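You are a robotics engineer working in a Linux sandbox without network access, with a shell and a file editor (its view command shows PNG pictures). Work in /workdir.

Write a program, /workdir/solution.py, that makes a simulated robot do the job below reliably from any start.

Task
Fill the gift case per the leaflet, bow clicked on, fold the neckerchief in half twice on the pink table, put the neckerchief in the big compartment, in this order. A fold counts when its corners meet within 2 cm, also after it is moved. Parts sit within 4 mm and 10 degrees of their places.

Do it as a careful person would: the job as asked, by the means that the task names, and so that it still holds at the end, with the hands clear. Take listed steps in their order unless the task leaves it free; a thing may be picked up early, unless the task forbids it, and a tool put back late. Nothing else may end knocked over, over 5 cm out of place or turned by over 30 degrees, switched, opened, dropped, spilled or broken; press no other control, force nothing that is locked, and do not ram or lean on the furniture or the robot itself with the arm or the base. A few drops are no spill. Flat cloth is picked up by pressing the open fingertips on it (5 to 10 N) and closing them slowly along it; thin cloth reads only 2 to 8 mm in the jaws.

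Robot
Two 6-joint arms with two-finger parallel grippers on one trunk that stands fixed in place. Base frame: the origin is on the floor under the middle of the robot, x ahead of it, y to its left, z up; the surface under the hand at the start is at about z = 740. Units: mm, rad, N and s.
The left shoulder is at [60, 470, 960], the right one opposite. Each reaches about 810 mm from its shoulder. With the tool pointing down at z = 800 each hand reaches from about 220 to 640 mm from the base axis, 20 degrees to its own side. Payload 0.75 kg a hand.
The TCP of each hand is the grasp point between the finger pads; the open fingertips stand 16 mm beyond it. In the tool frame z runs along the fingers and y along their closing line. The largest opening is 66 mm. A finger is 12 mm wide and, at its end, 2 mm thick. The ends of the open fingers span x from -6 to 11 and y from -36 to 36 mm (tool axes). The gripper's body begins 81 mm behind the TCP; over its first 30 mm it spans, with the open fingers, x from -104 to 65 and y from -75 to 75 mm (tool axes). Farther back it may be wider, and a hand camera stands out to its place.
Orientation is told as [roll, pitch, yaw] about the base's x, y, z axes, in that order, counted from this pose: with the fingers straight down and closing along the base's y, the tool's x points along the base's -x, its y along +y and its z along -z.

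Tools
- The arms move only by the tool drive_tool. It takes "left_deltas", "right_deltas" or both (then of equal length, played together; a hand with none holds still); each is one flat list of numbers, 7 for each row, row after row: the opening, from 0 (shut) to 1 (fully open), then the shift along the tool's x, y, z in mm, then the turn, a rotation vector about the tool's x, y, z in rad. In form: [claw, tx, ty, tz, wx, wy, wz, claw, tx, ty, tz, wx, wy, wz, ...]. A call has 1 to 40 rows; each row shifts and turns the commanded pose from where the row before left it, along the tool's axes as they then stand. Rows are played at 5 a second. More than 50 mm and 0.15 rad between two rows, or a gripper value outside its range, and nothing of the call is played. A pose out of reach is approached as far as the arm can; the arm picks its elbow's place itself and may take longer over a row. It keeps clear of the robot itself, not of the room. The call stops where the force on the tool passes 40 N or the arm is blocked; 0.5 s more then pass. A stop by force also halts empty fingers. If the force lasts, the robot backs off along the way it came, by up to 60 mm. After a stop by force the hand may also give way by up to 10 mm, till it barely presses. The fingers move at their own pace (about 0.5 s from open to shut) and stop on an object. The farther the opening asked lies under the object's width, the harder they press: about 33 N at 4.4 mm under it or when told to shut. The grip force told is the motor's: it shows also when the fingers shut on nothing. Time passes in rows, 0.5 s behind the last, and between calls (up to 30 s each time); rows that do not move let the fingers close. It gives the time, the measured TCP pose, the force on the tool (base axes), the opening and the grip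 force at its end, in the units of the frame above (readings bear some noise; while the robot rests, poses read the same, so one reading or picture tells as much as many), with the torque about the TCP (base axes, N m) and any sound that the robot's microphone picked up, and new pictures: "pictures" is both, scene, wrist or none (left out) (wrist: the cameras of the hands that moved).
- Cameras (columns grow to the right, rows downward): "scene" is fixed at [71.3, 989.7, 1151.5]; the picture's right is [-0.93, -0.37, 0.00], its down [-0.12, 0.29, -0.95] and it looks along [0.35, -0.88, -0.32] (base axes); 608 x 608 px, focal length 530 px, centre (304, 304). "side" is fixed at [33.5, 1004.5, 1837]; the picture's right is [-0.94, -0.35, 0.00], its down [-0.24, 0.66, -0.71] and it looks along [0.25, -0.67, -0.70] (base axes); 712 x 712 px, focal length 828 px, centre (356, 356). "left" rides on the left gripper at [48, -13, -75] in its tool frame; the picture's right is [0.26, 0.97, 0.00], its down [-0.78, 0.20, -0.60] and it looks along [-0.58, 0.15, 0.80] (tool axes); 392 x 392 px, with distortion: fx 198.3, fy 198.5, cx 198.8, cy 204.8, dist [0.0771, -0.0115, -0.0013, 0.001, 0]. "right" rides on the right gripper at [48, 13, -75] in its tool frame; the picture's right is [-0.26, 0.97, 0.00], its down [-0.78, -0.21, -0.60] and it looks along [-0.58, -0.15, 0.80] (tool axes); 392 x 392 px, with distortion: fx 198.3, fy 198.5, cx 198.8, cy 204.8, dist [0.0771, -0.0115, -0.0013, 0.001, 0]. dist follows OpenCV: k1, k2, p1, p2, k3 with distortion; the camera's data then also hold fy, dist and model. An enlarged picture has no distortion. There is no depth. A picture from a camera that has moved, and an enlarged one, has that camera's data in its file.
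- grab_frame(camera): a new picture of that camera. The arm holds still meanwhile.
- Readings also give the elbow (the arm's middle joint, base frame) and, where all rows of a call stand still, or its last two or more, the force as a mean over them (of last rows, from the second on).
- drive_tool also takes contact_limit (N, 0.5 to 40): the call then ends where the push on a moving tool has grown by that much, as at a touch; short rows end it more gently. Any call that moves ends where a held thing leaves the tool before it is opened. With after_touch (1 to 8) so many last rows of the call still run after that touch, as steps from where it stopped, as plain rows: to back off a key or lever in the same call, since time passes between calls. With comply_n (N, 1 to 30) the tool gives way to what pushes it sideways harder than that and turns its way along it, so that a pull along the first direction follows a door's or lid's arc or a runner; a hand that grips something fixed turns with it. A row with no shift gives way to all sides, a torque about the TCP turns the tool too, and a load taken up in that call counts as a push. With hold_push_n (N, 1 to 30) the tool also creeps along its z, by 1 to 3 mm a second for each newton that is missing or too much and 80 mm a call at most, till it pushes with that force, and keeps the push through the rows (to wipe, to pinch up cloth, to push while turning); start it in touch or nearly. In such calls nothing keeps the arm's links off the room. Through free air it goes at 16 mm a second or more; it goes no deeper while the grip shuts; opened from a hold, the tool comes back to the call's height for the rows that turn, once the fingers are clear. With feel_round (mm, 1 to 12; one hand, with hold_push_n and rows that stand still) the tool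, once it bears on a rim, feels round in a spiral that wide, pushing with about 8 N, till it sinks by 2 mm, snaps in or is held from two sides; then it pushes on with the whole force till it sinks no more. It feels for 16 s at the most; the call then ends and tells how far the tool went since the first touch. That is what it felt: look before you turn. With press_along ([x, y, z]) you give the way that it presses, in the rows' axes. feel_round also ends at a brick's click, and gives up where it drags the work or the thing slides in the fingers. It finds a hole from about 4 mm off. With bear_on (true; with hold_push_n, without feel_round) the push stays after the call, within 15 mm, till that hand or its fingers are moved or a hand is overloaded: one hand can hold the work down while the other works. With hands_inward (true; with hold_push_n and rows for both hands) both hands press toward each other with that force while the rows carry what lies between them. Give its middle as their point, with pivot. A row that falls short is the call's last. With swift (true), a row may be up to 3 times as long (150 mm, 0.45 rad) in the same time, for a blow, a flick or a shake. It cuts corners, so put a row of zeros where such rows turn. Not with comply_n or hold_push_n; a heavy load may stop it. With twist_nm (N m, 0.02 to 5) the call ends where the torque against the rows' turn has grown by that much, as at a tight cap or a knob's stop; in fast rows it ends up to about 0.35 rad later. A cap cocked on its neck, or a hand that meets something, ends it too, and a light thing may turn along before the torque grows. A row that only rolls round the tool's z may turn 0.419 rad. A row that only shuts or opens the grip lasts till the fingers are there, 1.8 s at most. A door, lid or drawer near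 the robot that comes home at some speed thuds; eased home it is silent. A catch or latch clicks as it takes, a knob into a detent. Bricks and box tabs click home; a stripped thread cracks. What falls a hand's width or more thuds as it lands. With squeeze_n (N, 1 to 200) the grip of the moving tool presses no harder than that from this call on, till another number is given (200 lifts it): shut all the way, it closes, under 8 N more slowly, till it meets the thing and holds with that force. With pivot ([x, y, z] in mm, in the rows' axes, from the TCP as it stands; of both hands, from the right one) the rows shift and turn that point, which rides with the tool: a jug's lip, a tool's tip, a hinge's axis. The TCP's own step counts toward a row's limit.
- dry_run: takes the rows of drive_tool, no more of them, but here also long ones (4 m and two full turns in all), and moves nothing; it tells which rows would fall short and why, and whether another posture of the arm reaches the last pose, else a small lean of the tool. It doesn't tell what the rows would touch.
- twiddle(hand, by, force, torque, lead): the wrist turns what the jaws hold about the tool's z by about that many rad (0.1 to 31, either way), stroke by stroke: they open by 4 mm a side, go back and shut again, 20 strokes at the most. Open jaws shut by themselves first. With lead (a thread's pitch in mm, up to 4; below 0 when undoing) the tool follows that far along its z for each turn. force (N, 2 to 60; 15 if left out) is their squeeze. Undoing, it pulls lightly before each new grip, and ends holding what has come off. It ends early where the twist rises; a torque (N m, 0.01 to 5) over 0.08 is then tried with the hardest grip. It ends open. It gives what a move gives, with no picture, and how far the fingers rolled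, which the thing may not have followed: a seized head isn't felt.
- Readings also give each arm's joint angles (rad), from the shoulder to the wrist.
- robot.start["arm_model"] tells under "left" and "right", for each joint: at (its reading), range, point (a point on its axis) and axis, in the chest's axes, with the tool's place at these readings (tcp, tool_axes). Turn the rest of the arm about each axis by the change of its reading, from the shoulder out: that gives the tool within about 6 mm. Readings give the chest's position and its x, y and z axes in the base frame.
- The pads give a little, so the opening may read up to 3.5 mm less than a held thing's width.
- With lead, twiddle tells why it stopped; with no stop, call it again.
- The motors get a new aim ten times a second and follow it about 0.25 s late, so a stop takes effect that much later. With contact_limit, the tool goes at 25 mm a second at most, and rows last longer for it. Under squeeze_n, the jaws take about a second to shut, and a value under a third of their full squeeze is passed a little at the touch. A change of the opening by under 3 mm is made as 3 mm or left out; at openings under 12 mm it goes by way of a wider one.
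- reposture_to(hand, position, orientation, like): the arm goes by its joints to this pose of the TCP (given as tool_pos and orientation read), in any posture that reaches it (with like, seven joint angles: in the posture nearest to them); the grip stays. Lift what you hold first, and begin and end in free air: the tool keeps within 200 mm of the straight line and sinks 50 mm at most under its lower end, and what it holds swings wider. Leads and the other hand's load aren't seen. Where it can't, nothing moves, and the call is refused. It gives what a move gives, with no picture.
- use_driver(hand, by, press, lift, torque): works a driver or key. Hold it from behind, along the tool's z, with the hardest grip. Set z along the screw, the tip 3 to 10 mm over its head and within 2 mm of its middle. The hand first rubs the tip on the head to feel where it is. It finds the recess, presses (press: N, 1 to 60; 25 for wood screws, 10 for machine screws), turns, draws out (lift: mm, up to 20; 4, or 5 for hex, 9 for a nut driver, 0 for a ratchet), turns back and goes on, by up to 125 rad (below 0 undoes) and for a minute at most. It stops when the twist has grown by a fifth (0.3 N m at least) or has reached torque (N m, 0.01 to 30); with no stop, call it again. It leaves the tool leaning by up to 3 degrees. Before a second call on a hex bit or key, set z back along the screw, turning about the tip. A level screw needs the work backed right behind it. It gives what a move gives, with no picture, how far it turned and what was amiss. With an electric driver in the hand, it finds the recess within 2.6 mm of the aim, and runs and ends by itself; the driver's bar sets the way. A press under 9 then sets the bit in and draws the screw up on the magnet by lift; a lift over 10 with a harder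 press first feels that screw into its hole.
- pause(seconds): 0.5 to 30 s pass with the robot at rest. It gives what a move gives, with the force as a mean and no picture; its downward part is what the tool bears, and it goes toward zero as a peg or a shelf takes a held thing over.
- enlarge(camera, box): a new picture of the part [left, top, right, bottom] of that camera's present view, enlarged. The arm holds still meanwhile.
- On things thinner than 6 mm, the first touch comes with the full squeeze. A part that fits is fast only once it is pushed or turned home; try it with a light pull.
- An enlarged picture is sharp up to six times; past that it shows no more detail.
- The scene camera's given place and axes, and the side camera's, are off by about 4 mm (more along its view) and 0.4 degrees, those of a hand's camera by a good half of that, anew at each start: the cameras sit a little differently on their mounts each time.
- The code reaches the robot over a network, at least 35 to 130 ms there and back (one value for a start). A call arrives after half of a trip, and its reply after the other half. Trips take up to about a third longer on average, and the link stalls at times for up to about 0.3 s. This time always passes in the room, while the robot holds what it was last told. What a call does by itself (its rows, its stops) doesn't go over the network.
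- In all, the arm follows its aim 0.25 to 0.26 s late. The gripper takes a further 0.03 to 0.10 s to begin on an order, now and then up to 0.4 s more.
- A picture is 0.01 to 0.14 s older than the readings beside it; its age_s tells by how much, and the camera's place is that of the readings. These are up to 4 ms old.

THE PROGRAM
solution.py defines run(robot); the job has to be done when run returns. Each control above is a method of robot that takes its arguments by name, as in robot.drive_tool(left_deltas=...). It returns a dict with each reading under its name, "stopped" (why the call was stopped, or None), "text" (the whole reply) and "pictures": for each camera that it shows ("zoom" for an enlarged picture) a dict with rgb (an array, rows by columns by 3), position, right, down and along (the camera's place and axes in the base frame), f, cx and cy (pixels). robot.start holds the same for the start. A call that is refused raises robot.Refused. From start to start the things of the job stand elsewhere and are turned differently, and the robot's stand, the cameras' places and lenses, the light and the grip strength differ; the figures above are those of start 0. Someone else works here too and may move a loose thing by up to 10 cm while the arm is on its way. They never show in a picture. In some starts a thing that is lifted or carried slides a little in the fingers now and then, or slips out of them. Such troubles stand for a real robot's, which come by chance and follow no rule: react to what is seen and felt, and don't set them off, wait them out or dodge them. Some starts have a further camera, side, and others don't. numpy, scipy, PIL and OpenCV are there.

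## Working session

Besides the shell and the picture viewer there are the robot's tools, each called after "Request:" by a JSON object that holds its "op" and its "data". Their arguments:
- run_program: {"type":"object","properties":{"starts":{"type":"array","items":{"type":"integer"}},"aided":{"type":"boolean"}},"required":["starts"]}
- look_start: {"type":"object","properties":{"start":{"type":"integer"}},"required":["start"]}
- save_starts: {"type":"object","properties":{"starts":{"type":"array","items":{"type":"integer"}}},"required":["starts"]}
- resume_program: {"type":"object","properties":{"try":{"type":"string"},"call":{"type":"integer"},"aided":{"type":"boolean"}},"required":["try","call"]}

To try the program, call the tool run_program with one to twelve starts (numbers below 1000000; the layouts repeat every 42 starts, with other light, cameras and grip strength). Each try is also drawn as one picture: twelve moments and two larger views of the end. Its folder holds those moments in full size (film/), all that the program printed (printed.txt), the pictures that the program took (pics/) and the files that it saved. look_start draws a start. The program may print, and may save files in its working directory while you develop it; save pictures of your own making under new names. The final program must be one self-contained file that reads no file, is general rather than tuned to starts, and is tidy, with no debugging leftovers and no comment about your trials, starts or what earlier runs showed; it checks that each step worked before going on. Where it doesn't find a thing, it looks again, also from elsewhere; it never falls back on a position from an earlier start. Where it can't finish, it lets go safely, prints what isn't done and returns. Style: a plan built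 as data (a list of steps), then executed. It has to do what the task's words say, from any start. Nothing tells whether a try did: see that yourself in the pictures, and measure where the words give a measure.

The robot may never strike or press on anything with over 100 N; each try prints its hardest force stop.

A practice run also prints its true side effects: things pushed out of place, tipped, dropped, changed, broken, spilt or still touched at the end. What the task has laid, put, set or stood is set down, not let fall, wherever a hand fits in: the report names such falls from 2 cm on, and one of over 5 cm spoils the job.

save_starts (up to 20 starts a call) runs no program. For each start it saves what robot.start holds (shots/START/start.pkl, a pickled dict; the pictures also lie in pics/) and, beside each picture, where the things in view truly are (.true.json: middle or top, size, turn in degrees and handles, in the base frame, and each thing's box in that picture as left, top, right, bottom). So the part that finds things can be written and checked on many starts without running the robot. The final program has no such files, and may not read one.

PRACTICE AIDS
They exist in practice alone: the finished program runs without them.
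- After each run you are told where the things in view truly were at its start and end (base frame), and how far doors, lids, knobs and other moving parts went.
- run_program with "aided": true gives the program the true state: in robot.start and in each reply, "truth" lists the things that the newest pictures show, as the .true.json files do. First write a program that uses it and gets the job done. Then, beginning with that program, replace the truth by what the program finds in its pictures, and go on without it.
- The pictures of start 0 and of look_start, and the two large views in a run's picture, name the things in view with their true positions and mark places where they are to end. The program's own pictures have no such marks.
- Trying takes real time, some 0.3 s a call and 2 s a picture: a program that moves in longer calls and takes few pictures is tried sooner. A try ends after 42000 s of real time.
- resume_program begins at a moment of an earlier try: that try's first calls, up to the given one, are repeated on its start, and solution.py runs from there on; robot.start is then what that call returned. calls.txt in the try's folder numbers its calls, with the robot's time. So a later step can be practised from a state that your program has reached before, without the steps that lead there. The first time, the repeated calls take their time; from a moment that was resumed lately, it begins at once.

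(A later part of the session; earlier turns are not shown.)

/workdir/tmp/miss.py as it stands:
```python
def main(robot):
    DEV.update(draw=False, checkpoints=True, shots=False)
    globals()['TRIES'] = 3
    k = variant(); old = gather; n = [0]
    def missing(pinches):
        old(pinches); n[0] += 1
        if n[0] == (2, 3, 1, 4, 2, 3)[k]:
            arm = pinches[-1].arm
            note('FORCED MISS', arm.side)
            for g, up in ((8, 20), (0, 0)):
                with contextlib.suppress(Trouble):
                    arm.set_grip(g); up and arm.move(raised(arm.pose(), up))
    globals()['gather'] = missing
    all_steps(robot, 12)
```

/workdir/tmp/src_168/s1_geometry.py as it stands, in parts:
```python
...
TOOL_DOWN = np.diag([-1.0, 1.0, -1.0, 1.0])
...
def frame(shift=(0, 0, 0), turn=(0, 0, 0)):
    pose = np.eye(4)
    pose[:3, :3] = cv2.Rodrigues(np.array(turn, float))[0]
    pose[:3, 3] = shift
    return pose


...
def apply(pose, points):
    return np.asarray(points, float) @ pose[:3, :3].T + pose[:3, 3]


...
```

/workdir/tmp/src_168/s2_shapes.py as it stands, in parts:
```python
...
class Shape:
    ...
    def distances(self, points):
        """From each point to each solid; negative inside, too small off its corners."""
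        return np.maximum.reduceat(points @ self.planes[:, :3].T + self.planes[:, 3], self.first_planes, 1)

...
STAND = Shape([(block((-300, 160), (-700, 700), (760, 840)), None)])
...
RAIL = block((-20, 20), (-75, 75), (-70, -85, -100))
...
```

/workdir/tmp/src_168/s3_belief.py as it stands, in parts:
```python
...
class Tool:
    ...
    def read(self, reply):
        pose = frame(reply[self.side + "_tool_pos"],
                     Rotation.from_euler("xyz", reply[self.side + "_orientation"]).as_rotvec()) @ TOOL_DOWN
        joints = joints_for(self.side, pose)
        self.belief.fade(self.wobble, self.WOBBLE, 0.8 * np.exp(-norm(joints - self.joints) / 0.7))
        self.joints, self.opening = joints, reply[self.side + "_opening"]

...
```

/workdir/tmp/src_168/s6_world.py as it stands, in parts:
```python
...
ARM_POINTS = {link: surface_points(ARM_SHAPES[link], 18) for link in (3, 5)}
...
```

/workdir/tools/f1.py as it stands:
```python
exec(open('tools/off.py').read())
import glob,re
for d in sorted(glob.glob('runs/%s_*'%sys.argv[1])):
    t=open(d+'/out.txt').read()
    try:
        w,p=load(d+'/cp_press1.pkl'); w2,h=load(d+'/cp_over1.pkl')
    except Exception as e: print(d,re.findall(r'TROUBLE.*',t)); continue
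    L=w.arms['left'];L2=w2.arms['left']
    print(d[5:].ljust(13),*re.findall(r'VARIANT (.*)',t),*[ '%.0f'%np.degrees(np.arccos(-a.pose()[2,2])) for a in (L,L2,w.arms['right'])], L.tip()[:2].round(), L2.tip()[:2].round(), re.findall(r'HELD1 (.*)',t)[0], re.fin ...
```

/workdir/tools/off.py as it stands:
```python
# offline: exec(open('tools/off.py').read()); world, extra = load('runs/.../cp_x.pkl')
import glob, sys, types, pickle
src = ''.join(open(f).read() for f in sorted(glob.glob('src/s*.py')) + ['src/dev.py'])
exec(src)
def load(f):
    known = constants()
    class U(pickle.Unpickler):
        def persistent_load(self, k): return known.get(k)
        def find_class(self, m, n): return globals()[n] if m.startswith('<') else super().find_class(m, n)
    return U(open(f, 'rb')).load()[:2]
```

View /workdir/runs/175_start156/film.png

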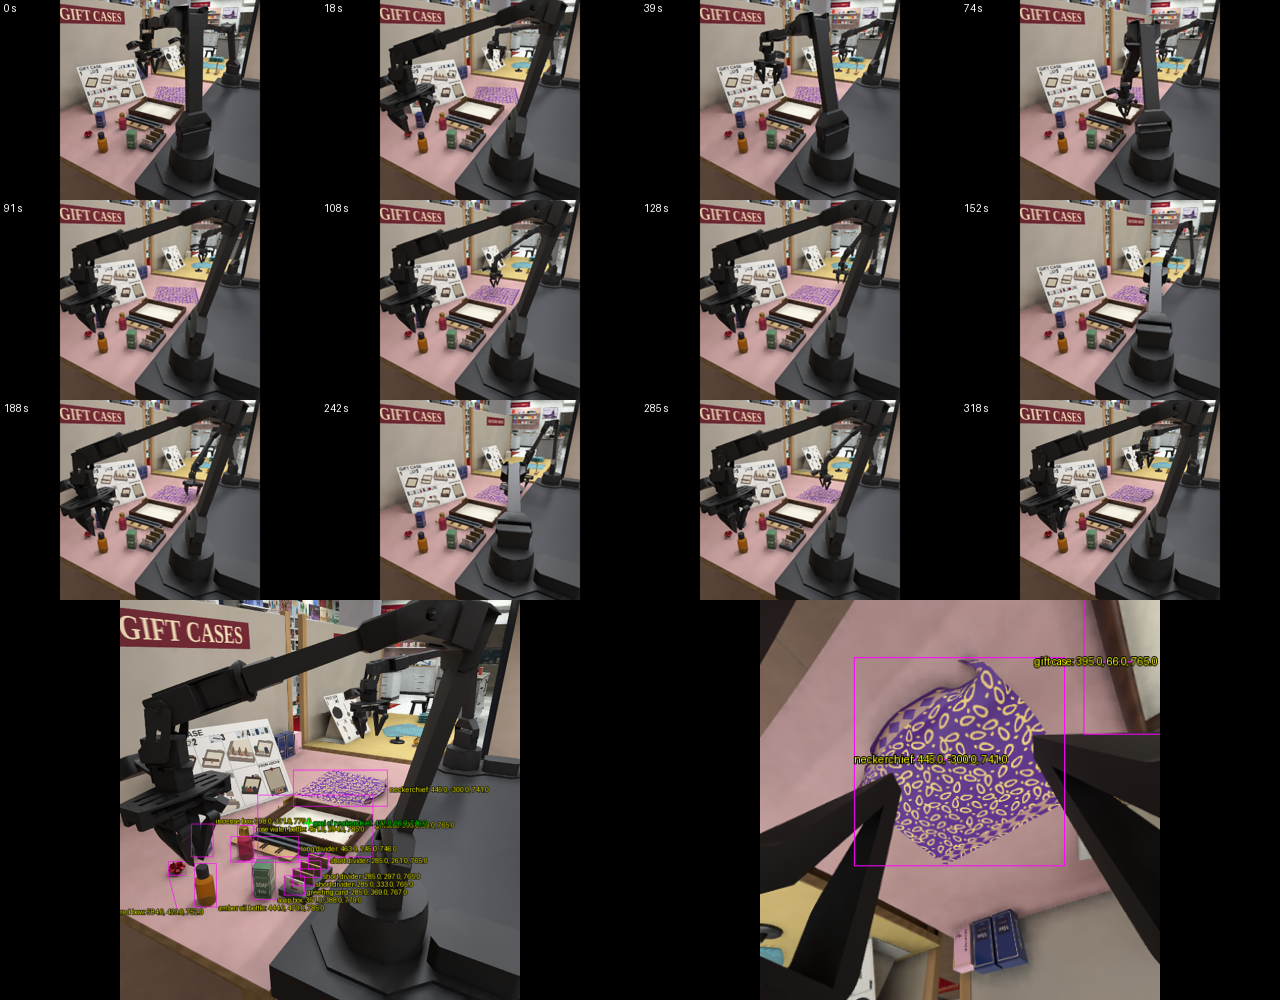

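```bash
cd /workdir && python3 - <<'E'
exec(open('tools/off.py').read())
np.set_printoptions(precision=2,suppress=True,linewidth=200)
log=pickle.load(open('runs/175_start156/log.pkl','rb'))
for i in [86,91,137,138,139,146,147,148]:
    n,k,r=log[i]
    pose=frame(r['right_tool_pos'], Rotation.from_euler('xyz', r['right_orientation']).as_rotvec()) @ TOOL_DOWN
    print(i,np.array(r['right_tool_pos']),np.array(r['right_orientation']),r['right_ft_force'],'rail %.0f'%STAND.distances(apply(pose,RAIL)).min(),'body %.0f'%STAND.distances(apply(pose,ARM_POINTS[5])).min(), re.findall(r'[^\n]*(?:short|reach|clear)[^\n]*',r['text']))
for i,(n,k,r) in enumerate(log):
    if 70<i<175:
        t=[u for u in r.get('truth') or [] if u['name']=='neckerchief']
        if t: print(i,n,np.array(t[0]['own_corners']).astype(int).tolist())
E
```

```text
86 [ 292.4 -471.5  756.8] [ 0.09  0.01 -1.55] [-2.2, 0.4, 9.5] rail 48 body 43 []
91 [ 296.6 -472.4  757.8] [ 0.18  0.   -1.55] [-4.7, 0.1, 21.5] rail 45 body 39 []
137 [ 264.3 -461.5  764. ] [ 0.08  0.07 -1.55] [-0.5, -0.1, 1.7] rail 21 body 17 []
138 [ 265.1 -461.7  756.5] [ 0.09  0.07 -1.54] [-6.9, -2.1, 28.4] rail 22 body 16 []
139 [ 265.1 -462.   756.5] [ 0.08  0.07 -1.55] [-4.6, -1.0, 21.5] rail 22 body 16 []
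146 [ 265.1 -461.9  756.5] [ 0.08  0.07 -1.55] [-4.5, -1.0, 21.3] rail 22 body 16 []
147 [ 266.6 -463.4  757.9] [ 0.13  0.06 -1.54] [0.2, -0.4, 5.9] rail 19 body 13 []
148 [ 266.8 -460.4  757.1] [ 0.05  0.08 -1.55] [-1.0, -1.4, 5.6] rail 26 body 21 []
71 drive_tool [[262, -144, 740], [284, -482, 740], [622, -461, 740], [600, -122, 740]]
72 drive_tool [[261, -144, 740], [284, -483, 740], [623, -461, 740], [600, -121, 740]]
73 drive_tool [[261, -144, 740], [284, -483, 740], [623, -461, 740], [600, -121, 740]]
74 enlarge [[261, -144, 740], [284, -483, 740], [623, -461, 740], [600, -121, 740]]
75 enlarge [[261, -144, 740], [284, -483, 740], [623, -461, 740], [600, -121, 740]]
76 enlarge [[261, -144, 740], [284, -483, 740], [623, -461, 740], [600, -121, 740]]
77 drive_tool [[261, -144, 740], [284, -483, 740], [623, -461, 740], [600, -121, 740]]
78 grab_frame [[261, -144, 740], [284, -483, 740], [623, -461, 740], [600, -121, 740]]
79 grab_frame [[261, -144, 740], [284, -483, 740], [623, -461, 740], [600, -121, 740]]
80 drive_tool [[261, -144, 740], [284, -483, 740], [623, -461, 740], [600, -121, 740]]
81 grab_frame [[261, -144, 740], [284, -483, 740], [623, -461, 740], [600, -121, 740]]
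82 grab_frame [[261, -144, 740], [284, -483, 740], [623, -461, 740], [600, -121, 740]]
83 drive_tool [[261, -144, 740], [284, -483, 740], [623, -461, 740], [600, -121, 740]]
84 drive_tool [[261, -144, 740], [284, -483, 740], [623, -461, 740], [600, -121, 740]]
85 drive_tool [[261, -144, 740], [284, -483, 740], [623, -461, 740], [600, -121, 740]]
86 drive_tool [[261, -144, 740], [284, -483, 740], [623, -461, 740], [600, -121, 740]]
87 drive_tool [[261, -144, 740], [284, -483, 740], [623, -461, 740], [600, -121, 740]]
88 drive_tool [[261, -144, 740], [284, -483, 740], [623, -461, 740], [600, -121, 740]]
89 drive_tool [[261, -144, 740], [284, -483, 740], [623, -461, 740], [600, -121, 740]]
90 drive_tool [[261, -144, 740], [284, -483, 740], [623, -461, 740], [600, -121, 740]]
91 drive_tool [[261, -162, 740], [297, -478, 749], [601, -461, 740], [575, -122, 740]]
92 drive_tool [[262, -162, 740], [297, -478, 749], [601, -462, 740], [577, -123, 740]]
93 drive_tool [[264, -158, 741], [299, -474, 773], [599, -469, 740], [582, -129, 740]]
94 drive_tool [[264, -158, 741], [299, -473, 774], [599, -469, 740], [582, -129, 740]]
95 grab_frame [[264, -158, 741], [299, -473, 774], [599, -469, 740], [582, -129, 740]]
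96 drive_tool [[264, -158, 741], [288, -478, 748], [599, -469, 740], [582, -129, 740]]
97 drive_tool [[264, -158, 741], [288, -478, 748], [599, -469, 740], [582, -129, 740]]
98 drive_tool [[264, -158, 741], [288, -478, 748], [599, -469, 740], [582, -129, 740]]
99 drive_tool [[264, -158, 741], [288, -478, 748], [599, -469, 740], [582, -129, 740]]
100 drive_tool [[264, -158, 741], [288, -478, 748], [599, -469, 740], [582, -129, 740]]
101 drive_tool [[264, -158, 741], [288, -478, 748], [599, -469, 740], [582, -129, 740]]
102 drive_tool [[264, -158, 741], [288, -478, 748], [599, -469, 740], [582, -129, 740]]
103 drive_tool [[264, -158, 741], [288, -478, 748], [599, -469, 740], [582, -129, 740]]
104 drive_tool [[264, -158, 741], [288, -478, 748], [599, -469, 740], [582, -129, 740]]
105 drive_tool [[264, -158, 741], [288, -477, 748], [599, -469, 740], [583, -129, 740]]
106 drive_tool [[264, -158, 741], [288, -477, 748], [599, -469, 740], [583, -129, 740]]
107 drive_tool [[260, -162, 741], [287, -476, 748], [598, -466, 740], [578, -127, 740]]
108 drive_tool [[259, -161, 741], [286, -476, 748], [597, -466, 740], [578, -127, 740]]
109 drive_tool [[259, -161, 741], [286, -476, 748], [597, -466, 740], [578, -127, 740]]
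110 drive_tool [[259, -161, 741], [286, -476, 748], [597, -466, 740], [578, -127, 740]]
111 drive_tool [[259, -161, 741], [286, -476, 748], [597, -466, 740], [578, -127, 740]]
112 drive_tool [[259, -164, 741], [292, -473, 748], [593, -472, 740], [578, -132, 740]]
113 drive_tool [[259, -164, 741], [292, -473, 747], [593, -472, 740], [578, -132, 740]]
114 drive_tool [[243, -175, 741], [258, -478, 746], [561, -498, 740], [563, -158, 740]]
115 drive_tool [[243, -175, 741], [258, -479, 746], [560, -498, 740], [563, -158, 740]]
116 drive_tool [[243, -175, 741], [258, -479, 746], [560, -498, 740], [563, -158, 740]]
117 drive_tool [[243, -175, 741], [258, -479, 746], [560, -498, 740], [563, -158, 740]]
118 drive_tool [[243, -175, 741], [258, -479, 746], [560, -498, 740], [563, -158, 740]]
119 drive_tool [[246, -172, 741], [258, -477, 746], [559, -498, 740], [563, -157, 740]]
120 drive_tool [[246, -172, 741], [258, -477, 746], [559, -498, 740], [563, -157, 740]]
121 drive_tool [[246, -175, 742], [253, -464, 746], [554, -491, 740], [562, -151, 740]]
122 drive_tool [[245, -171, 742], [253, -465, 746], [554, -491, 740], [561, -150, 740]]
123 drive_tool [[245, -171, 742], [253, -465, 746], [554, -491, 740], [561, -150, 740]]
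124 grab_frame [[245, -171, 742], [253, -465, 746], [554, -491, 740], [561, -150, 740]]
125 grab_frame [[245, -171, 742], [253, -465, 746], [554, -491, 740], [561, -150, 740]]
126 drive_tool [[245, -171, 742], [253, -465, 746], [554, -491, 740], [561, -150, 740]]
127 grab_frame [[245, -171, 742], [253, -465, 746], [554, -491, 740], [561, -150, 740]]
128 grab_frame [[245, -171, 742], [253, -465, 746], [554, -491, 740], [561, -150, 740]]
129 drive_tool [[245, -171, 742], [253, -465, 746], [554, -491, 740], [561, -150, 740]]
130 grab_frame [[245, -171, 742], [253, -465, 746], [554, -491, 740], [561, -150, 740]]
131 grab_frame [[245, -171, 742], [253, -465, 746], [554, -491, 740], [561, -150, 740]]
132 drive_tool [[245, -171, 742], [253, -465, 746], [554, -491, 740], [561, -150, 740]]
133 grab_frame [[245, -171, 742], [253, -465, 746], [554, -491, 740], [561, -150, 740]]
134 grab_frame [[245, -171, 742], [253, -465, 746], [554, -491, 740], [561, -150, 740]]
135 drive_tool [[245, -171, 742], [253, -465, 746], [554, -491, 740], [561, -150, 740]]
136 drive_tool [[245, -171, 742], [253, -465, 746], [554, -491, 740], [561, -150, 740]]
137 drive_tool [[245, -171, 742], [253, -465, 746], [554, -491, 740], [561, -150, 740]]
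138 drive_tool [[245, -171, 742], [254, -465, 746], [554, -491, 740], [561, -150, 740]]
139 drive_tool [[245, -171, 742], [254, -465, 746], [554, -491, 740], [561, -150, 740]]
140 drive_tool [[245, -171, 742], [254, -465, 746], [554, -491, 740], [561, -150, 740]]
141 drive_tool [[245, -171, 742], [254, -465, 746], [554, -491, 740], [561, -150, 740]]
142 drive_tool [[245, -171, 742], [254, -465, 746], [554, -491, 740], [561, -150, 740]]
143 drive_tool [[245, -171, 742], [254, -465, 746], [554, -491, 740], [561, -150, 740]]
144 drive_tool [[245, -171, 742], [254, -465, 746], [554, -491, 740], [561, -150, 740]]
145 drive_tool [[245, -171, 742], [254, -465, 746], [554, -491, 740], [561, -150, 740]]
146 drive_tool [[245, -171, 742], [254, -465, 746], [554, -491, 740], [561, -150, 740]]
147 drive_tool [[246, -184, 751], [268, -463, 751], [536, -492, 740], [544, -152, 740]]
148 drive_tool [[248, -194, 768], [267, -462, 751], [532, -496, 740], [544, -156, 740]]
149 drive_tool [[247, -192, 756], [274, -463, 750], [536, -494, 740], [544, -154, 740]]
150 drive_tool [[247, -193, 756], [269, -463, 751], [535, -494, 740], [544, -154, 740]]
151 drive_tool [[247, -193, 756], [269, -463, 751], [535, -494, 740], [544, -154, 740]]
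152 reposture_to [[247, -193, 756], [269, -463, 751], [535, -494, 740], [544, -154, 740]]
153 reposture_to [[247, -193, 756], [269, -463, 751], [535, -494, 740], [544, -154, 740]]
154 drive_tool [[247, -193, 756], [269, -463, 751], [535, -494, 740], [544, -154, 740]]
155 drive_tool [[247, -193, 756], [269, -463, 751], [535, -494, 740], [544, -154, 740]]
156 enlarge [[247, -193, 756], [269, -463, 751], [535, -494, 740], [544, -154, 740]]
157 enlarge [[247, -193, 756], [269, -463, 751], [535, -494, 740], [544, -154, 740]]
158 enlarge [[247, -193, 756], [269, -463, 751], [535, -494, 740], [544, -154, 740]]
159 drive_tool [[247, -193, 756], [269, -463, 751], [535, -494, 740], [544, -154, 740]]
160 drive_tool [[247, -193, 756], [269, -463, 751], [535, -494, 740], [544, -154, 740]]
161 drive_tool [[247, -193, 756], [269, -463, 751], [535, -494, 740], [544, -154, 740]]
162 drive_tool [[247, -193, 756], [269, -463, 751], [535, -494, 740], [544, -154, 740]]
163 drive_tool [[310, -179, 756], [341, -448, 751], [608, -469, 740], [605, -129, 740]]
164 drive_tool [[310, -179, 756], [341, -448, 751], [608, -469, 740], [605, -129, 740]]
165 drive_tool [[310, -179, 756], [341, -448, 751], [608, -469, 740], [605, -129, 740]]
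166 enlarge [[310, -179, 756], [341, -448, 751], [608, -469, 740], [605, -129, 740]]
167 enlarge [[310, -179, 756], [341, -448, 751], [608, -469, 740], [605, -129, 740]]
168 enlarge [[310, -179, 756], [341, -448, 751], [608, -469, 740], [605, -129, 740]]
169 drive_tool [[310, -179, 756], [341, -448, 751], [608, -469, 740], [605, -129, 740]]
170 grab_frame [[310, -179, 756], [341, -448, 751], [608, -469, 740], [605, -129, 740]]
171 drive_tool [[310, -179, 756], [341, -448, 751], [608, -469, 740], [605, -129, 740]]
172 grab_frame [[310, -179, 756], [341, -448, 751], [608, -469, 740], [605, -129, 740]]
173 drive_tool [[310, -179, 756], [341, -448, 751], [608, -469, 740], [605, -129, 740]]
174 grab_frame [[310, -179, 756], [341, -448, 751], [608, -469, 740], [605, -129, 740]]
```

```bash
cd /workdir && cat tools/miss.py; python3 tools/miss.py 139 | cut -c1-200 | tail -50
```

```text
import glob,re,sys
# first-fold pinch outcomes
n=0;rows=[]
for d in sorted(glob.glob('runs/*')):
    k=int(d[5:8])
    if k<int(sys.argv[1]): continue
    try: t=open(d+'/out.txt').read()
    except: continue
    if 'STEP first fold' not in t or 'RESTORED' in t: continue
    a=t.split('STEP first fold')[1]; f1=a.split('STEP swing')[0]; f2=a.split('STEP second fold')[1].split('STEP case back')[0] if 'STEP second fold' in a else ''
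    g=lambda tag:(re.findall(tag+r' gap (\d+)',t) or ['-'])[-1]
    print(d[5:].replace('_start','/'),*re.findall(r'VARIANT (.*)',t),'F1',*[s.replace(' ','') for s in re.findall(r'SHUT (.*)',f1)],len(re.findall('TROUBLE',f1)),'F2',len(re.findall('TROUBLE',f2)),'|',g('REL1'),g('END4'),g('INCASE4'))
163/175 F1 [(1.6,27.4),(1.2,27.3)] 0 F2 0 | 12 - -
163/180 F1 [(1.4,31.6),(1.8,7.2)] 0 F2 0 | 7 - -
163/182 F1 [(1.8,3.9),(1.6,6.7)] 0 F2 0 | 12 - -
163/184 F1 [(1.7,15.5),(1.8,2.8)] 0 F2 0 | 11 - -
164/104 F1 [(1.9,4.4),(1.6,3.9)] 0 F2 0 | 10 14 14
164/132 F1 [(1.7,25.1),(1.7,2.6)] 0 F2 0 | 8 12 9
164/155 F1 [(1.6,33.2),(1.9,4.5)] 0 F2 0 | 15 14 12
164/177 F1 [(1.7,11.5),(1.9,1.0)] 0 F2 0 | 10 27 22
164/180 F1 [(1.8,12.8),(1.8,5.8)] 0 F2 0 | 14 9 5
164/184 F1 [(1.8,5.5),(1.8,2.5)] 0 F2 0 | 14 17 16
168/178 F1 [(1.6,33.2),(1.9,3.7)] 0 F2 0 | 8 16 21
168/185 F1 [(1.6,3.3),(1.2,33.1)] [(1.8,18.3),(1.6,33.4)] 1 F2 0 | 15 28 29
168/186 F1 [(1.8,3.8),(1.6,4.8)] [(1.8,3.5),(1.8,5.1)] 1 F2 0 | 18 21 16
168/187 F1 [(1.7,11.2),(1.7,5.0)] 0 F2 0 | 9 15 14
168/188 F1 [(1.6,32.3),(1.0,32.1)] 0 F2 0 | 12 11 9
168/189 F1 [(1.4,32.3),(1.7,3.5)] 0 F2 0 | 10 13 9
169/185 F1 [(1.5,16.6),(0.0,25.9)] 4 F2 0 | - - -
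169/186 F1 [(1.6,32.8),(1.0,33.4)] 0 F2 0 | 16 15 20
169/190 F1 [(1.7,19.3),(0.8,32.9)] 0 F2 0 | 13 12 9
169/191 F1 [(1.8,31.1),(1.8,6.9)] 0 F2 0 | 16 14 9
169/192 F1 [(1.7,14.6),(1.1,25.7)] 4 F2 0 | - - -
169/193 F1 [(1.6,15.4),(1.3,32.7)] 0 F2 0 | 10 7 9
170/185 F1 [(1.6,13.3),(1.3,13.2)] [(1.6,11.3),(0.0,22.7)] [(1.6,32.8),(1.2,32.9)] [(1.6,33.3),(1.6,32.9)] [(1.6,33.7),(1.5,33.1)] [(1.8,8.7),(1.3,33.1)] [(1.6,33.1),(1.3,32.9)] 8 F2 0 | - - -
170/192 F1 [(1.7,26.4),(1.1,26.3)] [(1.7,25.8),(0.0,20.2)] [(1.7,26.5),(0.0,0.2)] [(1.7,26.2),(0.0,20.2)] [(1.7,25.3),(0.0,0.0)] [(1.7,26.1),(0.0,20.3)] [(1.7,6.1),(0.0,20.4)] [(1.7,25.1),(0.0,20.1)] 
171/185 F1 [(1.3,32.6)] [(1.8,4.1)] [(1.9,5.6)] [(1.6,33.0)] [(1.8,7.5)] [(1.8,5.8)] [(1.8,2.0)] [(1.2,32.8)] [(0.0,6.8)] [(0.0,0.0)] 0 F2 0 | - - -
171/190 F1 [(1.1,32.9)] [(1.9,5.5)] [(1.9,3.3)] [(2.1,5.8)] [(2.1,6.3)] [(0.0,0.7)] [(0.0,25.4)] [(0.0,5.4)] [(1.7,6.9)] [(1.7,33.0)] 0 F2 0 | - - -
171/192 F1 [(1.4,2.2)] [(1.7,4.7)] [(1.7,4.9)] [(1.7,25.1)] [(1.7,3.5)] [(1.7,25.6)] [(0.0,20.4)] [(0.0,19.9)] [(2.2,2.6)] [(1.7,7.8)] 0 F2 0 | - - -
171/193 F1 [(1.0,33.4)] [(1.9,4.7)] [(1.9,3.0)] [(1.9,13.0)] [(1.9,6.6)] [(1.9,3.3)] [(1.6,13.8)] [(0.0,22.5)] [(0.0,4.4)] [(1.0,33.3)] 0 F2 0 | - - -
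172/185 F1 [(0.0,26.1),(1.6,4.1)] [(1.6,33.0),(1.6,33.3)] 0 F2 0 | 27 29 28
172/186 F1 [(1.6,32.4),(1.6,7.3)] [(1.8,4.8),(1.8,10.4)] 0 F2 0 | 15 16 15
172/188 F1 [(1.8,4.7),(1.6,4.8)] 0 F2 0 | 9 16 15
172/190 F1 [(1.7,33.1),(1.5,32.8)] 0 F2 0 | 10 9 8
172/192 F1 [(2.0,2.7),(2.2,3.0)] [(1.7,4.6),(2.0,1.5)] 0 F2 0 | 14 155 158
172/193 F1 [(1.6,32.8),(1.9,6.6)] 0 F2 0 | 16 6 7
173/185 F1 [(1.5,19.0),(1.6,33.0)] 0 F2 0 | 22 - -
173/186 F1 [(1.8,5.5),(1.4,10.3)] 0 F2 0 | 11 - -
173/190 F1 [(1.7,18.0),(1.9,2.9)] 0 F2 0 | 9 - -
173/192 F1 [(1.7,14.3),(1.7,26.3)] 0 F2 0 | 8 - -
174/194 F1 [(1.6,18.7),(1.6,6.1)] 0 F2 0 | 7 19 17
174/195 F1 [(1.9,3.5),(1.5,4.8)] 0 F2 0 | 16 18 12
174/196 F1 [(1.7,22.5),(1.9,4.5)] 0 F2 0 | 9 14 15
174/197 F1 [(1.8,10.1),(1.8,3.5)] 0 F2 0 | 12 8 8
174/198 F1 [(0.0,5.8),(1.9,4.7)] [(2.0,4.6),(1.7,15.9)] 0 F2 0 | 54 26 26
174/199 F1 [(1.8,8.7),(1.6,26.6)] 0 F2 0 | 25 18 19
175/101 F1 [(1.7,15.2),(1.8,5.6)] 0 F2 0 | 6 - -
175/114 F1 [(1.7,10.3),(1.8,3.9)] 0 F2 0 | 9 - -
175/143 F1 [(1.7,21.4),(1.4,21.1)] 0 F2 0 | 12 - -
175/156 F1 [(1.8,14.6),(1.6,11.6)] 2 F2 0 | - - -
175/185 F1 [(1.6,11.8),(1.8,3.1)] 0 F2 0 | 17 - -
175/198 F1 [(1.7,15.4),(1.9,1.1)] 0 F2 0 | 10 - -
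```

```bash
cd /workdir && for d in runs/164_* runs/168_* runs/169_* runs/172_* runs/174_*; do echo "$(basename $d | sed s/_start/\\//) $(grep -E 'REL1|LAND2|REL2|END4|INCASE4' $d/out.txt | cut -d' ' -f2- | sed 's/gap //' | tr '\n' ' ' | cut -c1-330)"; done; grep -n "def hem_result" -A16 src/dev.py; grep -n "def result" -A14 src/dev.py
```

```text
164/104 REL1 10 xy 9 [[-2,-2,6],[4,8,3]] [0,-4] 7 0.48 LAND2 28 xy 26 [[1,6,10],[-17,-3,19],[-23,-4,15]] [-2,-5] 26 0.22 REL2 19 xy 19 [[1,6,6],[-8,-4,5],[-15,-4,9]] [-3,0] 27 0.22 END4 14 xy 14 [[2,8,3],[-7,-3,1],[-7,0,4]] [-8,1] 27 0.22 INCASE4 14 xy 14 [[2,3,6],[-6,-8,3],[-4,-4,6]] [83,-49] 30 0.20 
164/132 REL1 8 xy 7 [[-5,-2,2],[3,7,2]] [-3,-5] 10 0.48 LAND2 28 xy 25 [[2,7,6],[-18,0,22],[-22,1,17]] [-4,-3] 37 0.22 REL2 19 xy 19 [[2,8,5],[-6,1,5],[-15,-1,6]] [-4,-3] 36 0.22 END4 12 xy 12 [[3,6,1],[-5,2,1],[-8,1,4]] [-6,0] 35 0.22 INCASE4 9 xy 9 [[3,1,1],[-6,-1,2],[-5,1,3]] [73,-61] 39 0.20 
164/155 REL1 15 xy 7 [[-3,-4,10],[4,6,13]] [-2,-5] 13 0.48 LAND2 29 xy 25 [[1,4,10],[-24,3,15],[-20,10,11]] [-8,-10] 29 0.22 REL2 18 xy 16 [[1,8,8],[-11,3,14],[-12,10,9]] [-5,-9] 31 0.22 END4 14 xy 13 [[3,12,6],[-5,2,3],[-2,13,5]] [-10,-10] 30 0.22 INCASE4 12 xy 11 [[1,9,6],[-3,0,8],[-1,11,5]] [72,-62] 39 0.20 
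164/177 REL1 10 xy 8 [[-7,0,7],[1,8,3]] [-2,-2] 8 0.47 LAND2 33 xy 33 [[3,9,8],[-20,2,21],[-28,-1,10]] [-4,-6] 29 0.22 REL2 28 xy 28 [[3,10,9],[-5,2,3],[-22,-4,6]] [-5,-6] 29 0.22 END4 27 xy 27 [[4,9,4],[-5,2,2],[-22,1,8]] [-8,-7] 30 0.22 INCASE4 22 xy 22 [[2,10,9],[-6,0,2],[-18,0,11]] [77,-58] 34 0.20 
164/180 REL1 14 xy 9 [[-2,-6,7],[-1,8,11]] [3,-2] 11 0.50 LAND2 25 xy 17 [[-3,7,9],[-15,1,20],[-17,2,18]] [-4,-7] 30 0.22 REL2 10 xy 9 [[-2,6,6],[-1,0,6],[-8,-1,6]] [-2,-3] 31 0.23 END4 9 xy 9 [[-2,8,1],[0,1,1],[-6,0,4]] [-4,1] 31 0.23 INCASE4 5 xy 4 [[-1,2,2],[1,2,2],[-2,0,5]] [66,-65] 37 0.20 
164/184 REL1 14 xy 9 [[-7,-7,11],[1,5,6]] [0,-4] 11 0.48 LAND2 24 xy 24 [[1,12,12],[-12,-5,19],[-20,0,12]] [-6,-4] 23 0.22 REL2 20 xy 18 [[1,12,10],[-5,-5,1],[-13,0,8]] [-2,-3] 23 0.22 END4 17 xy 16 [[4,7,5],[-4,-7,1],[-4,3,4]] [-8,-3] 22 0.22 INCASE4 16 xy 16 [[3,5,4],[-4,-9,1],[1,3,3]] [72,-66] 30 0.20 
168/178 REL1 8 xy 6 [[-1,-6,6],[0,5,4]] [-1,-4] 10 0.48 LAND2 23 xy 9 [[-3,2,3],[-9,-3,20],[-8,-4,21]] [-7,-5] 30 0.22 REL2 13 xy 13 [[-2,3,3],[10,-1,2],[5,-2,8]] [-9,-6] 29 0.23 END4 16 xy 16 [[-2,3,3],[11,0,1],[13,0,7]] [-13,-5] 32 0.22 INCASE4 21 xy 21 [[-2,0,3],[13,-1,1],[19,1,4]] [77,-62] 33 0.20 
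168/185 REL1 15 xy 14 [[14,0,6],[7,12,0]] [-3,-13] 12 0.48 LAND2 32 xy 25 [[5,-5,7],[-16,-19,21],[-19,-12,15]] [-4,6] 22 0.23 REL2 25 xy 25 [[5,-5,6],[-7,-23,2],[-18,-14,7]] [-4,7] 21 0.23 END4 28 xy 28 [[5,-9,1],[-12,-26,3],[-6,-9,3]] [-5,7] 21 0.23 INCASE4 29 xy 28 [[8,-10,4],[-8,-27,6],[1,-8,4]] [64,-53] 30 0.19 
168/186 REL1 18 xy 9 [[-7,-3,8],[3,8,16]] [-4,-6] 16 0.43 LAND2 24 xy 23 [[-2,17,6],[-14,1,20],[-21,4,11]] [-3,-5] 24 0.21 REL2 22 xy 22 [[-1,17,5],[-4,-2,2],[-18,2,8]] [-3,-5] 24 0.21 END4 21 xy 20 [[-2,18,5],[-4,-2,0],[-11,4,6]] [-5,-5] 23 0.21 INCASE4 16 xy 16 [[0,16,3],[2,0,2],[-3,7,5]] [68,-60] 39 0.18 
168/187 REL1 9 xy 9 [[-1,-1,7],[3,9,2]] [3,-1] 15 0.48 LAND2 23 xy 18 [[2,-2,11],[-13,-13,15],[-15,-8,12]] [-7,1] 19 0.23 REL2 15 xy 13 [[2,-1,11],[1,-13,2],[-8,-10,6]] [-7,1] 18 0.23 END4 15 xy 15 [[2,-4,2],[-2,-15,0],[-7,-8,3]] [-13,0] 19 0.23 INCASE4 14 xy 14 [[5,-1,2],[5,-13,0],[0,-6,3]] [74,-52] 26 0.21 
168/188 REL1 12 xy 5 [[-1,-5,11],[1,4,2]] [1,-2] 11 0.49 LAND2 27 xy 23 [[0,1,10],[-12,-2,24],[-21,-7,12]] [-1,1] 24 0.23 REL2 15 xy 15 [[1,0,5],[1,-6,2],[-11,-9,5]] [-1,1] 20 0.23 END4 11 xy 11 [[2,0,4],[2,-6,1],[-6,-7,4]] [-4,4] 20 0.23 INCASE4 9 xy 9 [[2,-1,1],[7,-5,0],[3,-4,2]] [68,-59] 36 0.21 
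168/189 REL1 10 xy 10 [[1,-2,8],[7,7,3]] [-1,-3] 8 0.50 LAND2 27 xy 13 [[0,2,8],[-6,1,26],[-13,2,18]] [-5,-5] 29 0.22 REL2 15 xy 15 [[2,1,3],[10,2,3],[-5,2,4]] [-6,-5] 27 0.23 END4 13 xy 13 [[2,0,1],[11,1,1],[-2,3,2]] [-10,-4] 28 0.23 INCASE4 9 xy 9 [[0,-6,3],[7,-1,1],[-1,2,2]] [84,-76] 30 0.20 
169/185 
169/186 REL1 16 xy 13 [[9,-9,10],[3,7,8]] [-2,-5] 10 0.48 LAND2 25 xy 23 [[1,-1,11],[-19,-12,11],[-21,-4,11]] [-7,-2] 28 0.22 REL2 17 xy 16 [[0,-4,8],[-9,-13,8],[-6,-5,8]] [-7,-2] 29 0.22 END4 15 xy 15 [[0,-5,2],[-8,-13,1],[2,-4,5]] [-8,0] 31 0.22 INCASE4 20 xy 20 [[0,-11,1],[-4,-20,0],[8,-6,2]] [75,-61] 34 0.20 
169/190 REL1 13 xy 8 [[0,-8,10],[1,4,7]] [1,-5] 10 0.49 LAND2 28 xy 25 [[-3,-4,2],[-21,-1,16],[-25,-4,11]] [1,-3] 26 0.23 REL2 19 xy 18 [[-3,-5,4],[-10,-3,5],[-16,-7,6]] [1,-3] 18 0.23 END4 12 xy 11 [[-2,-5,1],[-9,-4,4],[-9,-7,4]] [-3,0] 18 0.24 INCASE4 9 xy 8 [[-2,-6,0],[-7,-4,4],[-4,-5,6]] [72,-55] 27 0.21 
169/191 REL1 16 xy 11 [[-2,-11,11],[1,5,3]] [-1,-5] 11 0.50 LAND2 29 xy 24 [[-6,0,9],[-15,9,24],[-24,4,12]] [-1,-10] 36 0.23 REL2 15 xy 15 [[-6,0,6],[2,7,2],[-12,3,5]] [-2,-9] 37 0.23 END4 14 xy 13 [[-7,-1,6],[2,7,1],[-10,4,6]] [-7,-7] 37 0.23 INCASE4 9 xy 9 [[-4,-3,5],[1,4,1],[-4,2,5]] [70,-61] 38 0.20 
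169/192 
169/193 REL1 10 xy 5 [[2,-4,9],[2,5,6]] [-2,-4] 10 0.48 LAND2 24 xy 19 [[2,0,8],[-16,2,18],[-16,-5,17]] [-6,-3] 32 0.22 REL2 11 xy 9 [[2,-1,6],[-5,0,7],[-6,-5,8]] [-5,-2] 31 0.23 END4 7 xy 7 [[2,-2,2],[-4,0,4],[-2,-3,4]] [-9,-2] 34 0.22 INCASE4 9 xy 9 [[2,-3,2],[-5,0,4],[4,0,6]] [73,-56] 39 0.20 
172/185 REL1 27 xy 26 [[-21,-10,1],[-25,6,7]] [3,-5] 16 0.39 LAND2 34 xy 33 [[-1,28,2],[-13,20,21],[-24,5,11]] [-6,-11] 32 0.17 REL2 33 xy 31 [[0,29,1],[-3,25,3],[-17,2,12]] [-7,-10] 31 0.18 END4 29 xy 29 [[0,29,2],[1,22,2],[-1,5,7]] [-9,-10] 30 0.18 INCASE4 28 xy 28 [[-2,28,1],[-2,26,2],[4,14,6]] [74,-45] 31 0.15 
172/186 REL1 15 xy 15 [[12,-8,0],[13,8,0]] [1,-9] 12 0.48 LAND2 31 xy 27 [[-1,-8,0],[-25,-10,15],[-23,2,13]] [0,5] 22 0.22 REL2 24 xy 17 [[-1,-5,0],[-10,-10,19],[-17,0,11]] [-1,4] 23 0.23 END4 16 xy 15 [[-1,-10,1],[-3,-11,6],[-8,3,6]] [-6,4] 22 0.23 INCASE4 15 xy 15 [[2,-11,1],[0,-14,5],[-10,-3,5]] [57,-30] 30 0.20 
172/188 REL1 9 xy 5 [[-4,-2,7],[1,4,3]] [-1,-2] 7 0.48 LAND2 26 xy 23 [[1,5,6],[-15,-5,21],[-22,-1,11]] [-3,-7] 21 0.23 REL2 19 xy 17 [[1,6,6],[-9,-7,5],[-16,1,11]] [-3,-7] 17 0.23 END4 16 xy 15 [[2,5,1],[-7,-7,1],[-13,0,7]] [-6,-3] 17 0.23 INCASE4 15 xy 15 [[3,4,1],[-2,-10,0],[-5,-2,5]] [68,-68] 32 0.19 
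172/190 REL1 10 xy 10 [[1,1,3],[8,6,2]] [-2,-3] 9 0.50 LAND2 25 xy 18 [[2,-2,4],[-12,2,22],[-16,2,18]] [0,-2] 22 0.23 REL2 13 xy 12 [[2,-2,3],[-1,2,7],[-10,1,8]] [0,-2] 21 0.23 END4 9 xy 8 [[1,-4,2],[0,1,3],[-6,0,5]] [-5,-1] 21 0.23 INCASE4 8 xy 8 [[1,-5,3],[-3,-1,3],[-4,1,4]] [72,-57] 34 0.20 
172/192 REL1 14 xy 14 [[8,-12,2],[9,5,0]] [-1,-5] 18 0.45 LAND2 159 xy 158 [[3,9,4],[-18,-5,21],[-94,128,10]] [-3,-3] 47 0.20 REL2 157 xy 157 [[3,9,3],[-5,-2,4],[-94,125,10]] [-3,-2] 47 0.20 END4 155 xy 155 [[5,7,1],[-2,-1,0],[-90,126,11]] [-11,-1] 45 0.20 INCASE4 158 xy 158 [[4,7,0],[5,-5,0],[-84,126,9]] [66,-51] 42 0.18 
172/193 REL1 16 xy 7 [[1,-7,14],[3,4,4]] [-4,-4] 14 0.49 LAND2 25 xy 20 [[2,-1,4],[-14,1,21],[-18,-2,16]] [-5,-3] 30 0.22 REL2 11 xy 10 [[2,0,4],[2,2,3],[-8,-2,7]] [-5,-3] 31 0.22 END4 6 xy 6 [[2,-2,2],[3,2,2],[-3,-2,2]] [-10,0] 32 0.22 INCASE4 7 xy 7 [[3,-2,2],[5,1,1],[7,2,0]] [73,-62] 46 0.20 
174/194 REL1 7 xy 6 [[0,-5,1],[1,6,4]] [0,-6] 17 0.49 LAND2 26 xy 23 [[1,-1,1],[-11,-5,20],[-21,-10,11]] [-4,-1] 23 0.23 REL2 20 xy 20 [[1,0,0],[-1,-5,1],[-17,-10,3]] [-3,-1] 23 0.23 END4 19 xy 18 [[1,0,0],[-1,-7,1],[-15,-10,2]] [-7,0] 22 0.23 INCASE4 17 xy 16 [[0,-2,0],[-1,-8,2],[-12,-11,3]] [73,-53] 31 0.20 
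174/195 REL1 16 xy 8 [[-3,-7,14],[1,8,8]] [-1,-4] 14 0.48 LAND2 24 xy 22 [[-2,8,15],[-15,-1,18],[-19,-6,13]] [-7,-4] 29 0.23 REL2 21 xy 20 [[-1,9,15],[-6,2,12],[-16,-4,9]] [-6,-3] 29 0.23 END4 18 xy 18 [[2,5,8],[-4,3,5],[-13,-5,4]] [-10,0] 30 0.22 INCASE4 12 xy 11 [[2,2,7],[-3,-2,4],[-7,-5,5]] [73,-64] 38 0.20 
174/196 REL1 9 xy 9 [[-8,-4,2],[3,6,1]] [-2,-2] 11 0.49 LAND2 28 xy 23 [[-3,7,2],[-19,-2,20],[-23,-2,14]] [-1,-3] 21 0.23 REL2 20 xy 19 [[-3,7,2],[-6,-4,2],[-17,-6,6]] [-1,-3] 21 0.23 END4 14 xy 14 [[-2,7,1],[-6,-6,0],[-12,-2,3]] [-2,-2] 20 0.24 INCASE4 15 xy 15 [[-2,2,3],[-6,-12,1],[-11,-7,6]] [80,-53] 33 0.21 
174/197 REL1 12 xy 10 [[-3,-4,6],[-6,8,6]] [-2,-3] 8 0.49 LAND2 23 xy 14 [[1,5,5],[-5,4,14],[-12,1,19]] [-7,-8] 27 0.22 REL2 11 xy 9 [[1,5,4],[1,5,0],[-5,-1,7]] [-7,-8] 28 0.22 END4 8 xy 7 [[1,7,4],[1,6,0],[1,2,6]] [-11,-9] 29 0.22 INCASE4 8 xy 7 [[0,4,3],[0,4,1],[6,3,5]] [70,-49] 39 0.20 
174/198 REL1 54 xy 51 [[43,-29,16],[-4,4,8]] [-2,-3] 17 0.48 LAND2 41 xy 38 [[-5,-17,17],[-14,-25,23],[-24,-30,13]] [0,20] 33 0.22 REL2 40 xy 38 [[-6,-20,16],[-7,-22,3],[-22,-31,10]] [0,21] 30 0.22 END4 26 xy 26 [[2,-19,6],[-6,-23,1],[-4,-26,5]] [-3,22] 31 0.22 INCASE4 26 xy 24 [[-6,-23,11],[-6,-20,3],[3,-17,2]] [62,-44] 38 0.19 
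174/199 REL1 25 xy 18 [[-3,-18,18],[3,6,2]] [1,-3] 18 0.49 LAND2 27 xy 25 [[-19,-5,13],[-15,2,21],[-24,-4,11]] [-1,-1] 22 0.23 REL2 19 xy 15 [[-14,-7,12],[1,-3,2],[-7,-3,10]] [-1,0] 17 0.23 END4 18 xy 16 [[-13,-9,9],[1,-3,2],[-6,-3,7]] [0,1] 17 0.23 INCASE4 19 xy 18 [[-10,-12,8],[5,-2,1],[2,-1,7]] [74,-56] 29 0.20 
174:def hem_result(world, tag, hem):
175-    if hem.fold.layers > 1 or tag != 'LAND':
176-        result(world, tag, hem.place @ frame((0, -hem.half - hem.fold.insets["right"], 0)))
177-
178-
179-def checkpoint(world, tag, extra=None):
180-    import sys, types
181-    if not DEV.get('checkpoints'):
182-        return
183-    m = sys.modules[__name__] = types.ModuleType(__name__); m.__dict__.update(globals())
184-
185-    class P(pickle.Pickler):
186-        def persistent_id(self, o):
187-            return 'robot' if o is world.robot else 'none' if isinstance(o, np.ndarray) and o.size > 140000 and o is not world.belief.cov else known.get(id(o))
188-    known = constants(); known = {id(v): k for k, v in known.items()}
189-    P(open('cp_%s.pkl' % tag, 'wb')).dump((world, extra, {k: DEV[k] for k in ('M', 't') if k in DEV}))
190-    note('CHECKPOINT', tag, len(world.robot.log) - 1)
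164:def result(world, tag, F):
165-    c = true(world)
166-    if c is not None:
167-        pairs = [(0, 3), (1, 2)] if world.cloth.layers == 1 else list(itertools.combinations(range(4), 2))
168-        d = np.array([c[i] - c[j] for i, j in pairs])
169-        rel = (d if len(d) == 2 else c[:3] - c[3]) @ F[:3, :3]
170-        note(tag + str(world.cloth.layers), 'gap %d xy %d' % (round(norm(d, axis=1).max()), round(norm(d[:, :2], axis=1).max())), ints(rel), ints(apply(inv(F), c)[3 if len(rel) == 3 else 2, :2]), *DEV['top'])
171-        shot(world, tag)
172-
173-
174-def hem_result(world, tag, hem):
175-    if hem.fold.layers > 1 or tag != 'LAND':
176-        result(world, tag, hem.place @ frame((0, -hem.half - hem.fold.insets["right"], 0)))
177-
178-
```

```bash
cd /workdir && python3 - <<'E'
import glob,re,collections
c=collections.Counter(); n=collections.Counter(); ex=collections.defaultdict(list)
for d in sorted(glob.glob('runs/*')):
    k=int(d[5:8])
    if k<120: continue
    try: t=open(d+'/out.txt').read()
    except:
        try: t=open(d+'/printed.txt').read()
        except: continue
    if 'RESTORED' in t: continue
    n['all']+=1
    for s in ('first fold','second fold','neckerchief into'):
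        if 'STEP '+s in t: n[s]+=1
    for m in set(re.findall(r'^((?:first fold|second fold|swing|neckerchief|case back|make room)[^:\n]*: .*)',t,re.M)):
        c[m]+=1; ex[m].append(d[5:].replace('_start','/'))
print(n)
for m,v in c.most_common(): print(v,m,ex[m][-6:])
E
```

```text
Counter({'all': 163, 'first fold': 126, 'second fold': 86, 'neckerchief into': 85})
5 first fold: the fingers get no hold of the neckerchief ['156/172', '168/185', '168/186', '169/185', '169/192']
2 first fold: the neckerchief does not lie spread out ['151/153', '155/160']
2 first fold: the neckerchief has slipped out ['151/153', '155/160']
2 first fold: the neckerchief is out of reach ['157/52', '157/75']
2 first fold: a corner of the neckerchief is not to be seen ['169/185', '170/185']
2 first fold: the neckerchief is not to be seen ['169/192', '175/156']
2 first fold: the arm was stopped ['170/185', '175/156']
1 second fold: a corner of the neckerchief is not to be seen ['137/87']
1 second fold: the neckerchief does not lie folded in half ['137/87']
1 second fold: the arm was stopped ['138/32']
1 neckerchief clear of the walls: it lay against a wall ['172/186']
```

```bash
cd /workdir && cat src/sd_case.py; grep -n "def let_go" -A22 src/s9_assembly.py; grep -n "def survey" -A40 src/s8_parts.py; cat tmp/f1.py tmp/cloth.py
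```

```text
# ---------------------------------------------------------------------------------------------
# Moving the case
# ---------------------------------------------------------------------------------------------

def lead_case(world, grasps, poses):
    """Grips the case's walls with one hand or both, takes it through the poses and measures where it has ended."""
    case = world.case
    for arm, grasp in grasps.items():
        arm.grip = 24
        travel(world, arm, raised(case.pose() @ grasp, 45))
        sight_landmarks(world, arm, world.pictures(arm, around(case, 20)))
        arm.settle(raised(case.pose() @ grasp, 20), 2.0)
        arm.move(case.pose() @ grasp)
    for arm in grasps:
        arm.set_grip(0, squeeze_n=30)
        if abs(arm.tool.opening - 7) > 4:
            raise Trouble("the fingers missed the wall")
    start = case.pose()
    holds = {arm: inv(start) @ arm.pose() for arm in grasps}
    for pose in poses:
        carry({arm: pose @ hold for arm, hold in holds.items()}, 4)
        [note("led", (arm.pose() - pose @ hold)[:3, 3], turn_of(arm.pose() @ inv(pose @ hold)) * 57, arm.force, arm.tool.opening) for arm, hold in holds.items()]  # DEV
    case.anchor = poses[-1] @ inv(start) @ case.anchor
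    for arm in grasps:
        withdraw(arm, 18, poses[-1][2, 3] + 82)
    if not world.track(case, world.pictures(arm, around(case, 20)), on_table(4, 0.03)):
        raise Trouble("the case is not where it was set down")
    note("PULLED", poses[-1][:3, 3], case.pose()[:3, 3], np.degrees(heading(case.pose()[:, 0])))  # DEV


def pull_case(world, arm, handle, length):
    """Pulls the case outwards by a point of its wall, as far as there is room; tells whether there was any."""
    case, room = world.case.pose(), Room(world, arm, [world.case], alone=True)
    hull, grasp = surface_points(CASE, 15) + 10 * UP, hand_at(handle + 22 * UP, -arm.sign * QUARTER * (not handle[1]))
    pulls = [unit(handle) * part for part in np.arange(18, length, 6)]
    pulls = list(itertools.takewhile(lambda pull: room.gap(apply(case, hull + pull)) > 7, pulls))
    if not pulls or not arm.reaches(case @ grasp) or room.gap(apply(case @ grasp, finger_points(24))) < 4:
        return False
    make_way(world, arm)
    lead_case(world, {arm: grasp}, [case @ frame(pulls[-1])])
    return True


def draw_case_near(world):
    """While the clip is at the very end of the arm's reach, pulls the case nearer by a corner or by its near wall."""
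    card = next(part for part in world.parts if part.kind is GREETING)
    arm = nearer_arm(world, card.pose())
    for _ in range(6):
        case = world.case.pose()
        excess = min(norm((apply(case, (PIN_X, CLIP_Y, 0)) - arm.tool.mount.pose()[:3, 3])[:2]) - 655, 31)
        if not (pull_case(world, arm, np.array([-112, 103.5 * arm.sign, 0]), excess)
                or pull_case(world, arm, np.array([-138.5, 0, 0]), min(excess, case[0, 3] - 378))):
            return


def by_long_rack(world, aside, height=0):
    """The case, shifted sideways till its middle is so far to the left of the long rack's."""
    for rack in world.racks:
        if rack.shape is LONG_RACK:
            return frame((world.case.pose()[0, 3], rack.pose()[1, 3] + aside, TABLE_Z + height))
    raise Trouble("the long rack is not to be seen")


def carry_case(world, goal):
    """Both hands carry the filled case, level and higher than the racks."""
    grasps = {arm: hand_at((-28, 103.5 * arm.sign, 21), 0) for arm in world.arms.values()}
    lead_case(world, grasps, [raised(pose, TABLE_Z + 32 - pose[2, 3]) for pose in (world.case.pose(), goal)] + [goal])


def make_room_to_fold(world):
    """If the left hand can't get past the case to the cloth, sets the case on the empty racks for a while."""
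    if world.case.pose()[1, 3] < 15:
        carry_case(world, by_long_rack(world, 12, LEVELS[LONG_RACK]))


def put_case_back(world):
    """If the case stands on the racks, slides the folded cloth out of the way and sets the case on the table again."""
    if world.case.pose()[2, 3] > TABLE_Z + 10:
        home = by_long_rack(world, -150)
        slide(world, world.arms["right"], home @ frame((28, -235, 0), (0, 0, -QUARTER)))
        carry_case(world, home)
295:def let_go(world):
296-    """Sets down what the hands hold, and takes them clear."""
297-    put_cloth_down(world)
298-    for arm in world.arms.values():
299-        part = arm.held
300-        if part and arm.tool.opening < max(0.3, part.kind.width_in(part.local()) - 6):
301-            world.forget(part)
302-            part = arm.held = None
303-        if part:
304-            make_way(world, arm)
305-            room = Room(world, arm)
306-            place = next((place for place in resting_places(world, arm)
307-                          if best_turn(room, part.kind, place.pose(world), inv(part.local()), 8, 30)[0] < 3), None)
308-            if place is None:
309-                raise Trouble("there is no room to set it down")
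310-            seat(world, arm, place)
311-        elif arm.tip()[2] < TABLE_Z + 105:
312-            withdraw(arm, arm.tool.opening + 10, TABLE_Z + 110)
313-        if not arm.held:
314-            arm.resync()
315-
316-
317-def fit_part(world, kind, place):
137:def survey(world):
138-    world.racks, world.parts, world.things = [], [], []
139-    find_case(world)
140-    views = [world.first_views[name] for name in world.fixed_cameras]
141-    for side in ("right", "left"):
142-        views += look_round(world, world.arms[side])
143-    views[:len(world.fixed_cameras)] = [world.picture(name) for name in world.fixed_cameras]
144-    take_stock(world, views)
145-
146-
147-def search_for_parts(world):
148-    """Looks round again for the parts that have gone missing."""
149-    for side in ("left", "right"):
150-        missing = [part for part in world.parts if part not in world.things]
151-        if missing:
152-            views = look_round(world, world.arms[side]) + [world.picture(name) for name in world.fixed_cameras]
153-            table = TableMap(views, world.scene()[2:])
154-            for part in missing:
155-                find_part(world, part, table)
156-
157-
158-def take_stock(world, views):
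159-    table = TableMap(views, world.scene()[2:])
160-    for name, shape, colour, yaws, spread in (("leaflet", LEAFLET, "paper", np.radians(np.arange(-40, 41, 4)), 15),
161-                                              ("long rack", LONG_RACK, "rack", spins(18, np.pi), 6),
162-                                              ("short rack", SHORT_RACK, "rack", spins(18, np.pi), 6),
163-                                              ("neckerchief", CLOTH, "purple", spins(15, QUARTER), 8)):
164-        node = world.add(name, shape)
165-        if shape is CLOTH:
166-            world.cloth, node.layers = node, 1
167-        candidates = table.find(LEAFLET_FOOT if shape is LEAFLET else shape, [colour], np.eye(4), yaws)
168-        if not world.identify(node, views, candidates, on_table(spread, 0.08)):
169-            note("MISSING", name)  # DEV
170-            continue
171-        if colour == "rack":
172-            world.racks.append(node)
173-        table = TableMap(views, world.scene()[2:])
174-        node.loosen(on_table(0.5, 0.003))
175-    for kind in (SOAP, INCENSE, ROSE, AMBER, RIBBON, SHORT, SHORT, SHORT, GREETING, LONG):
176-        part = world.add(kind.name, kind.shape)
177-        part.kind, part.place = kind, None
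def main(robot):
    DEV.update(draw=False, checkpoints=True, shots=False)
    globals()['TRIES'] = 2
    all_steps(robot, 13, 14)
def main(robot):
    DEV.update(draw=False, checkpoints=True, shots=False)
    globals()['TRIES'] = 4
    all_steps(robot, 13)
```

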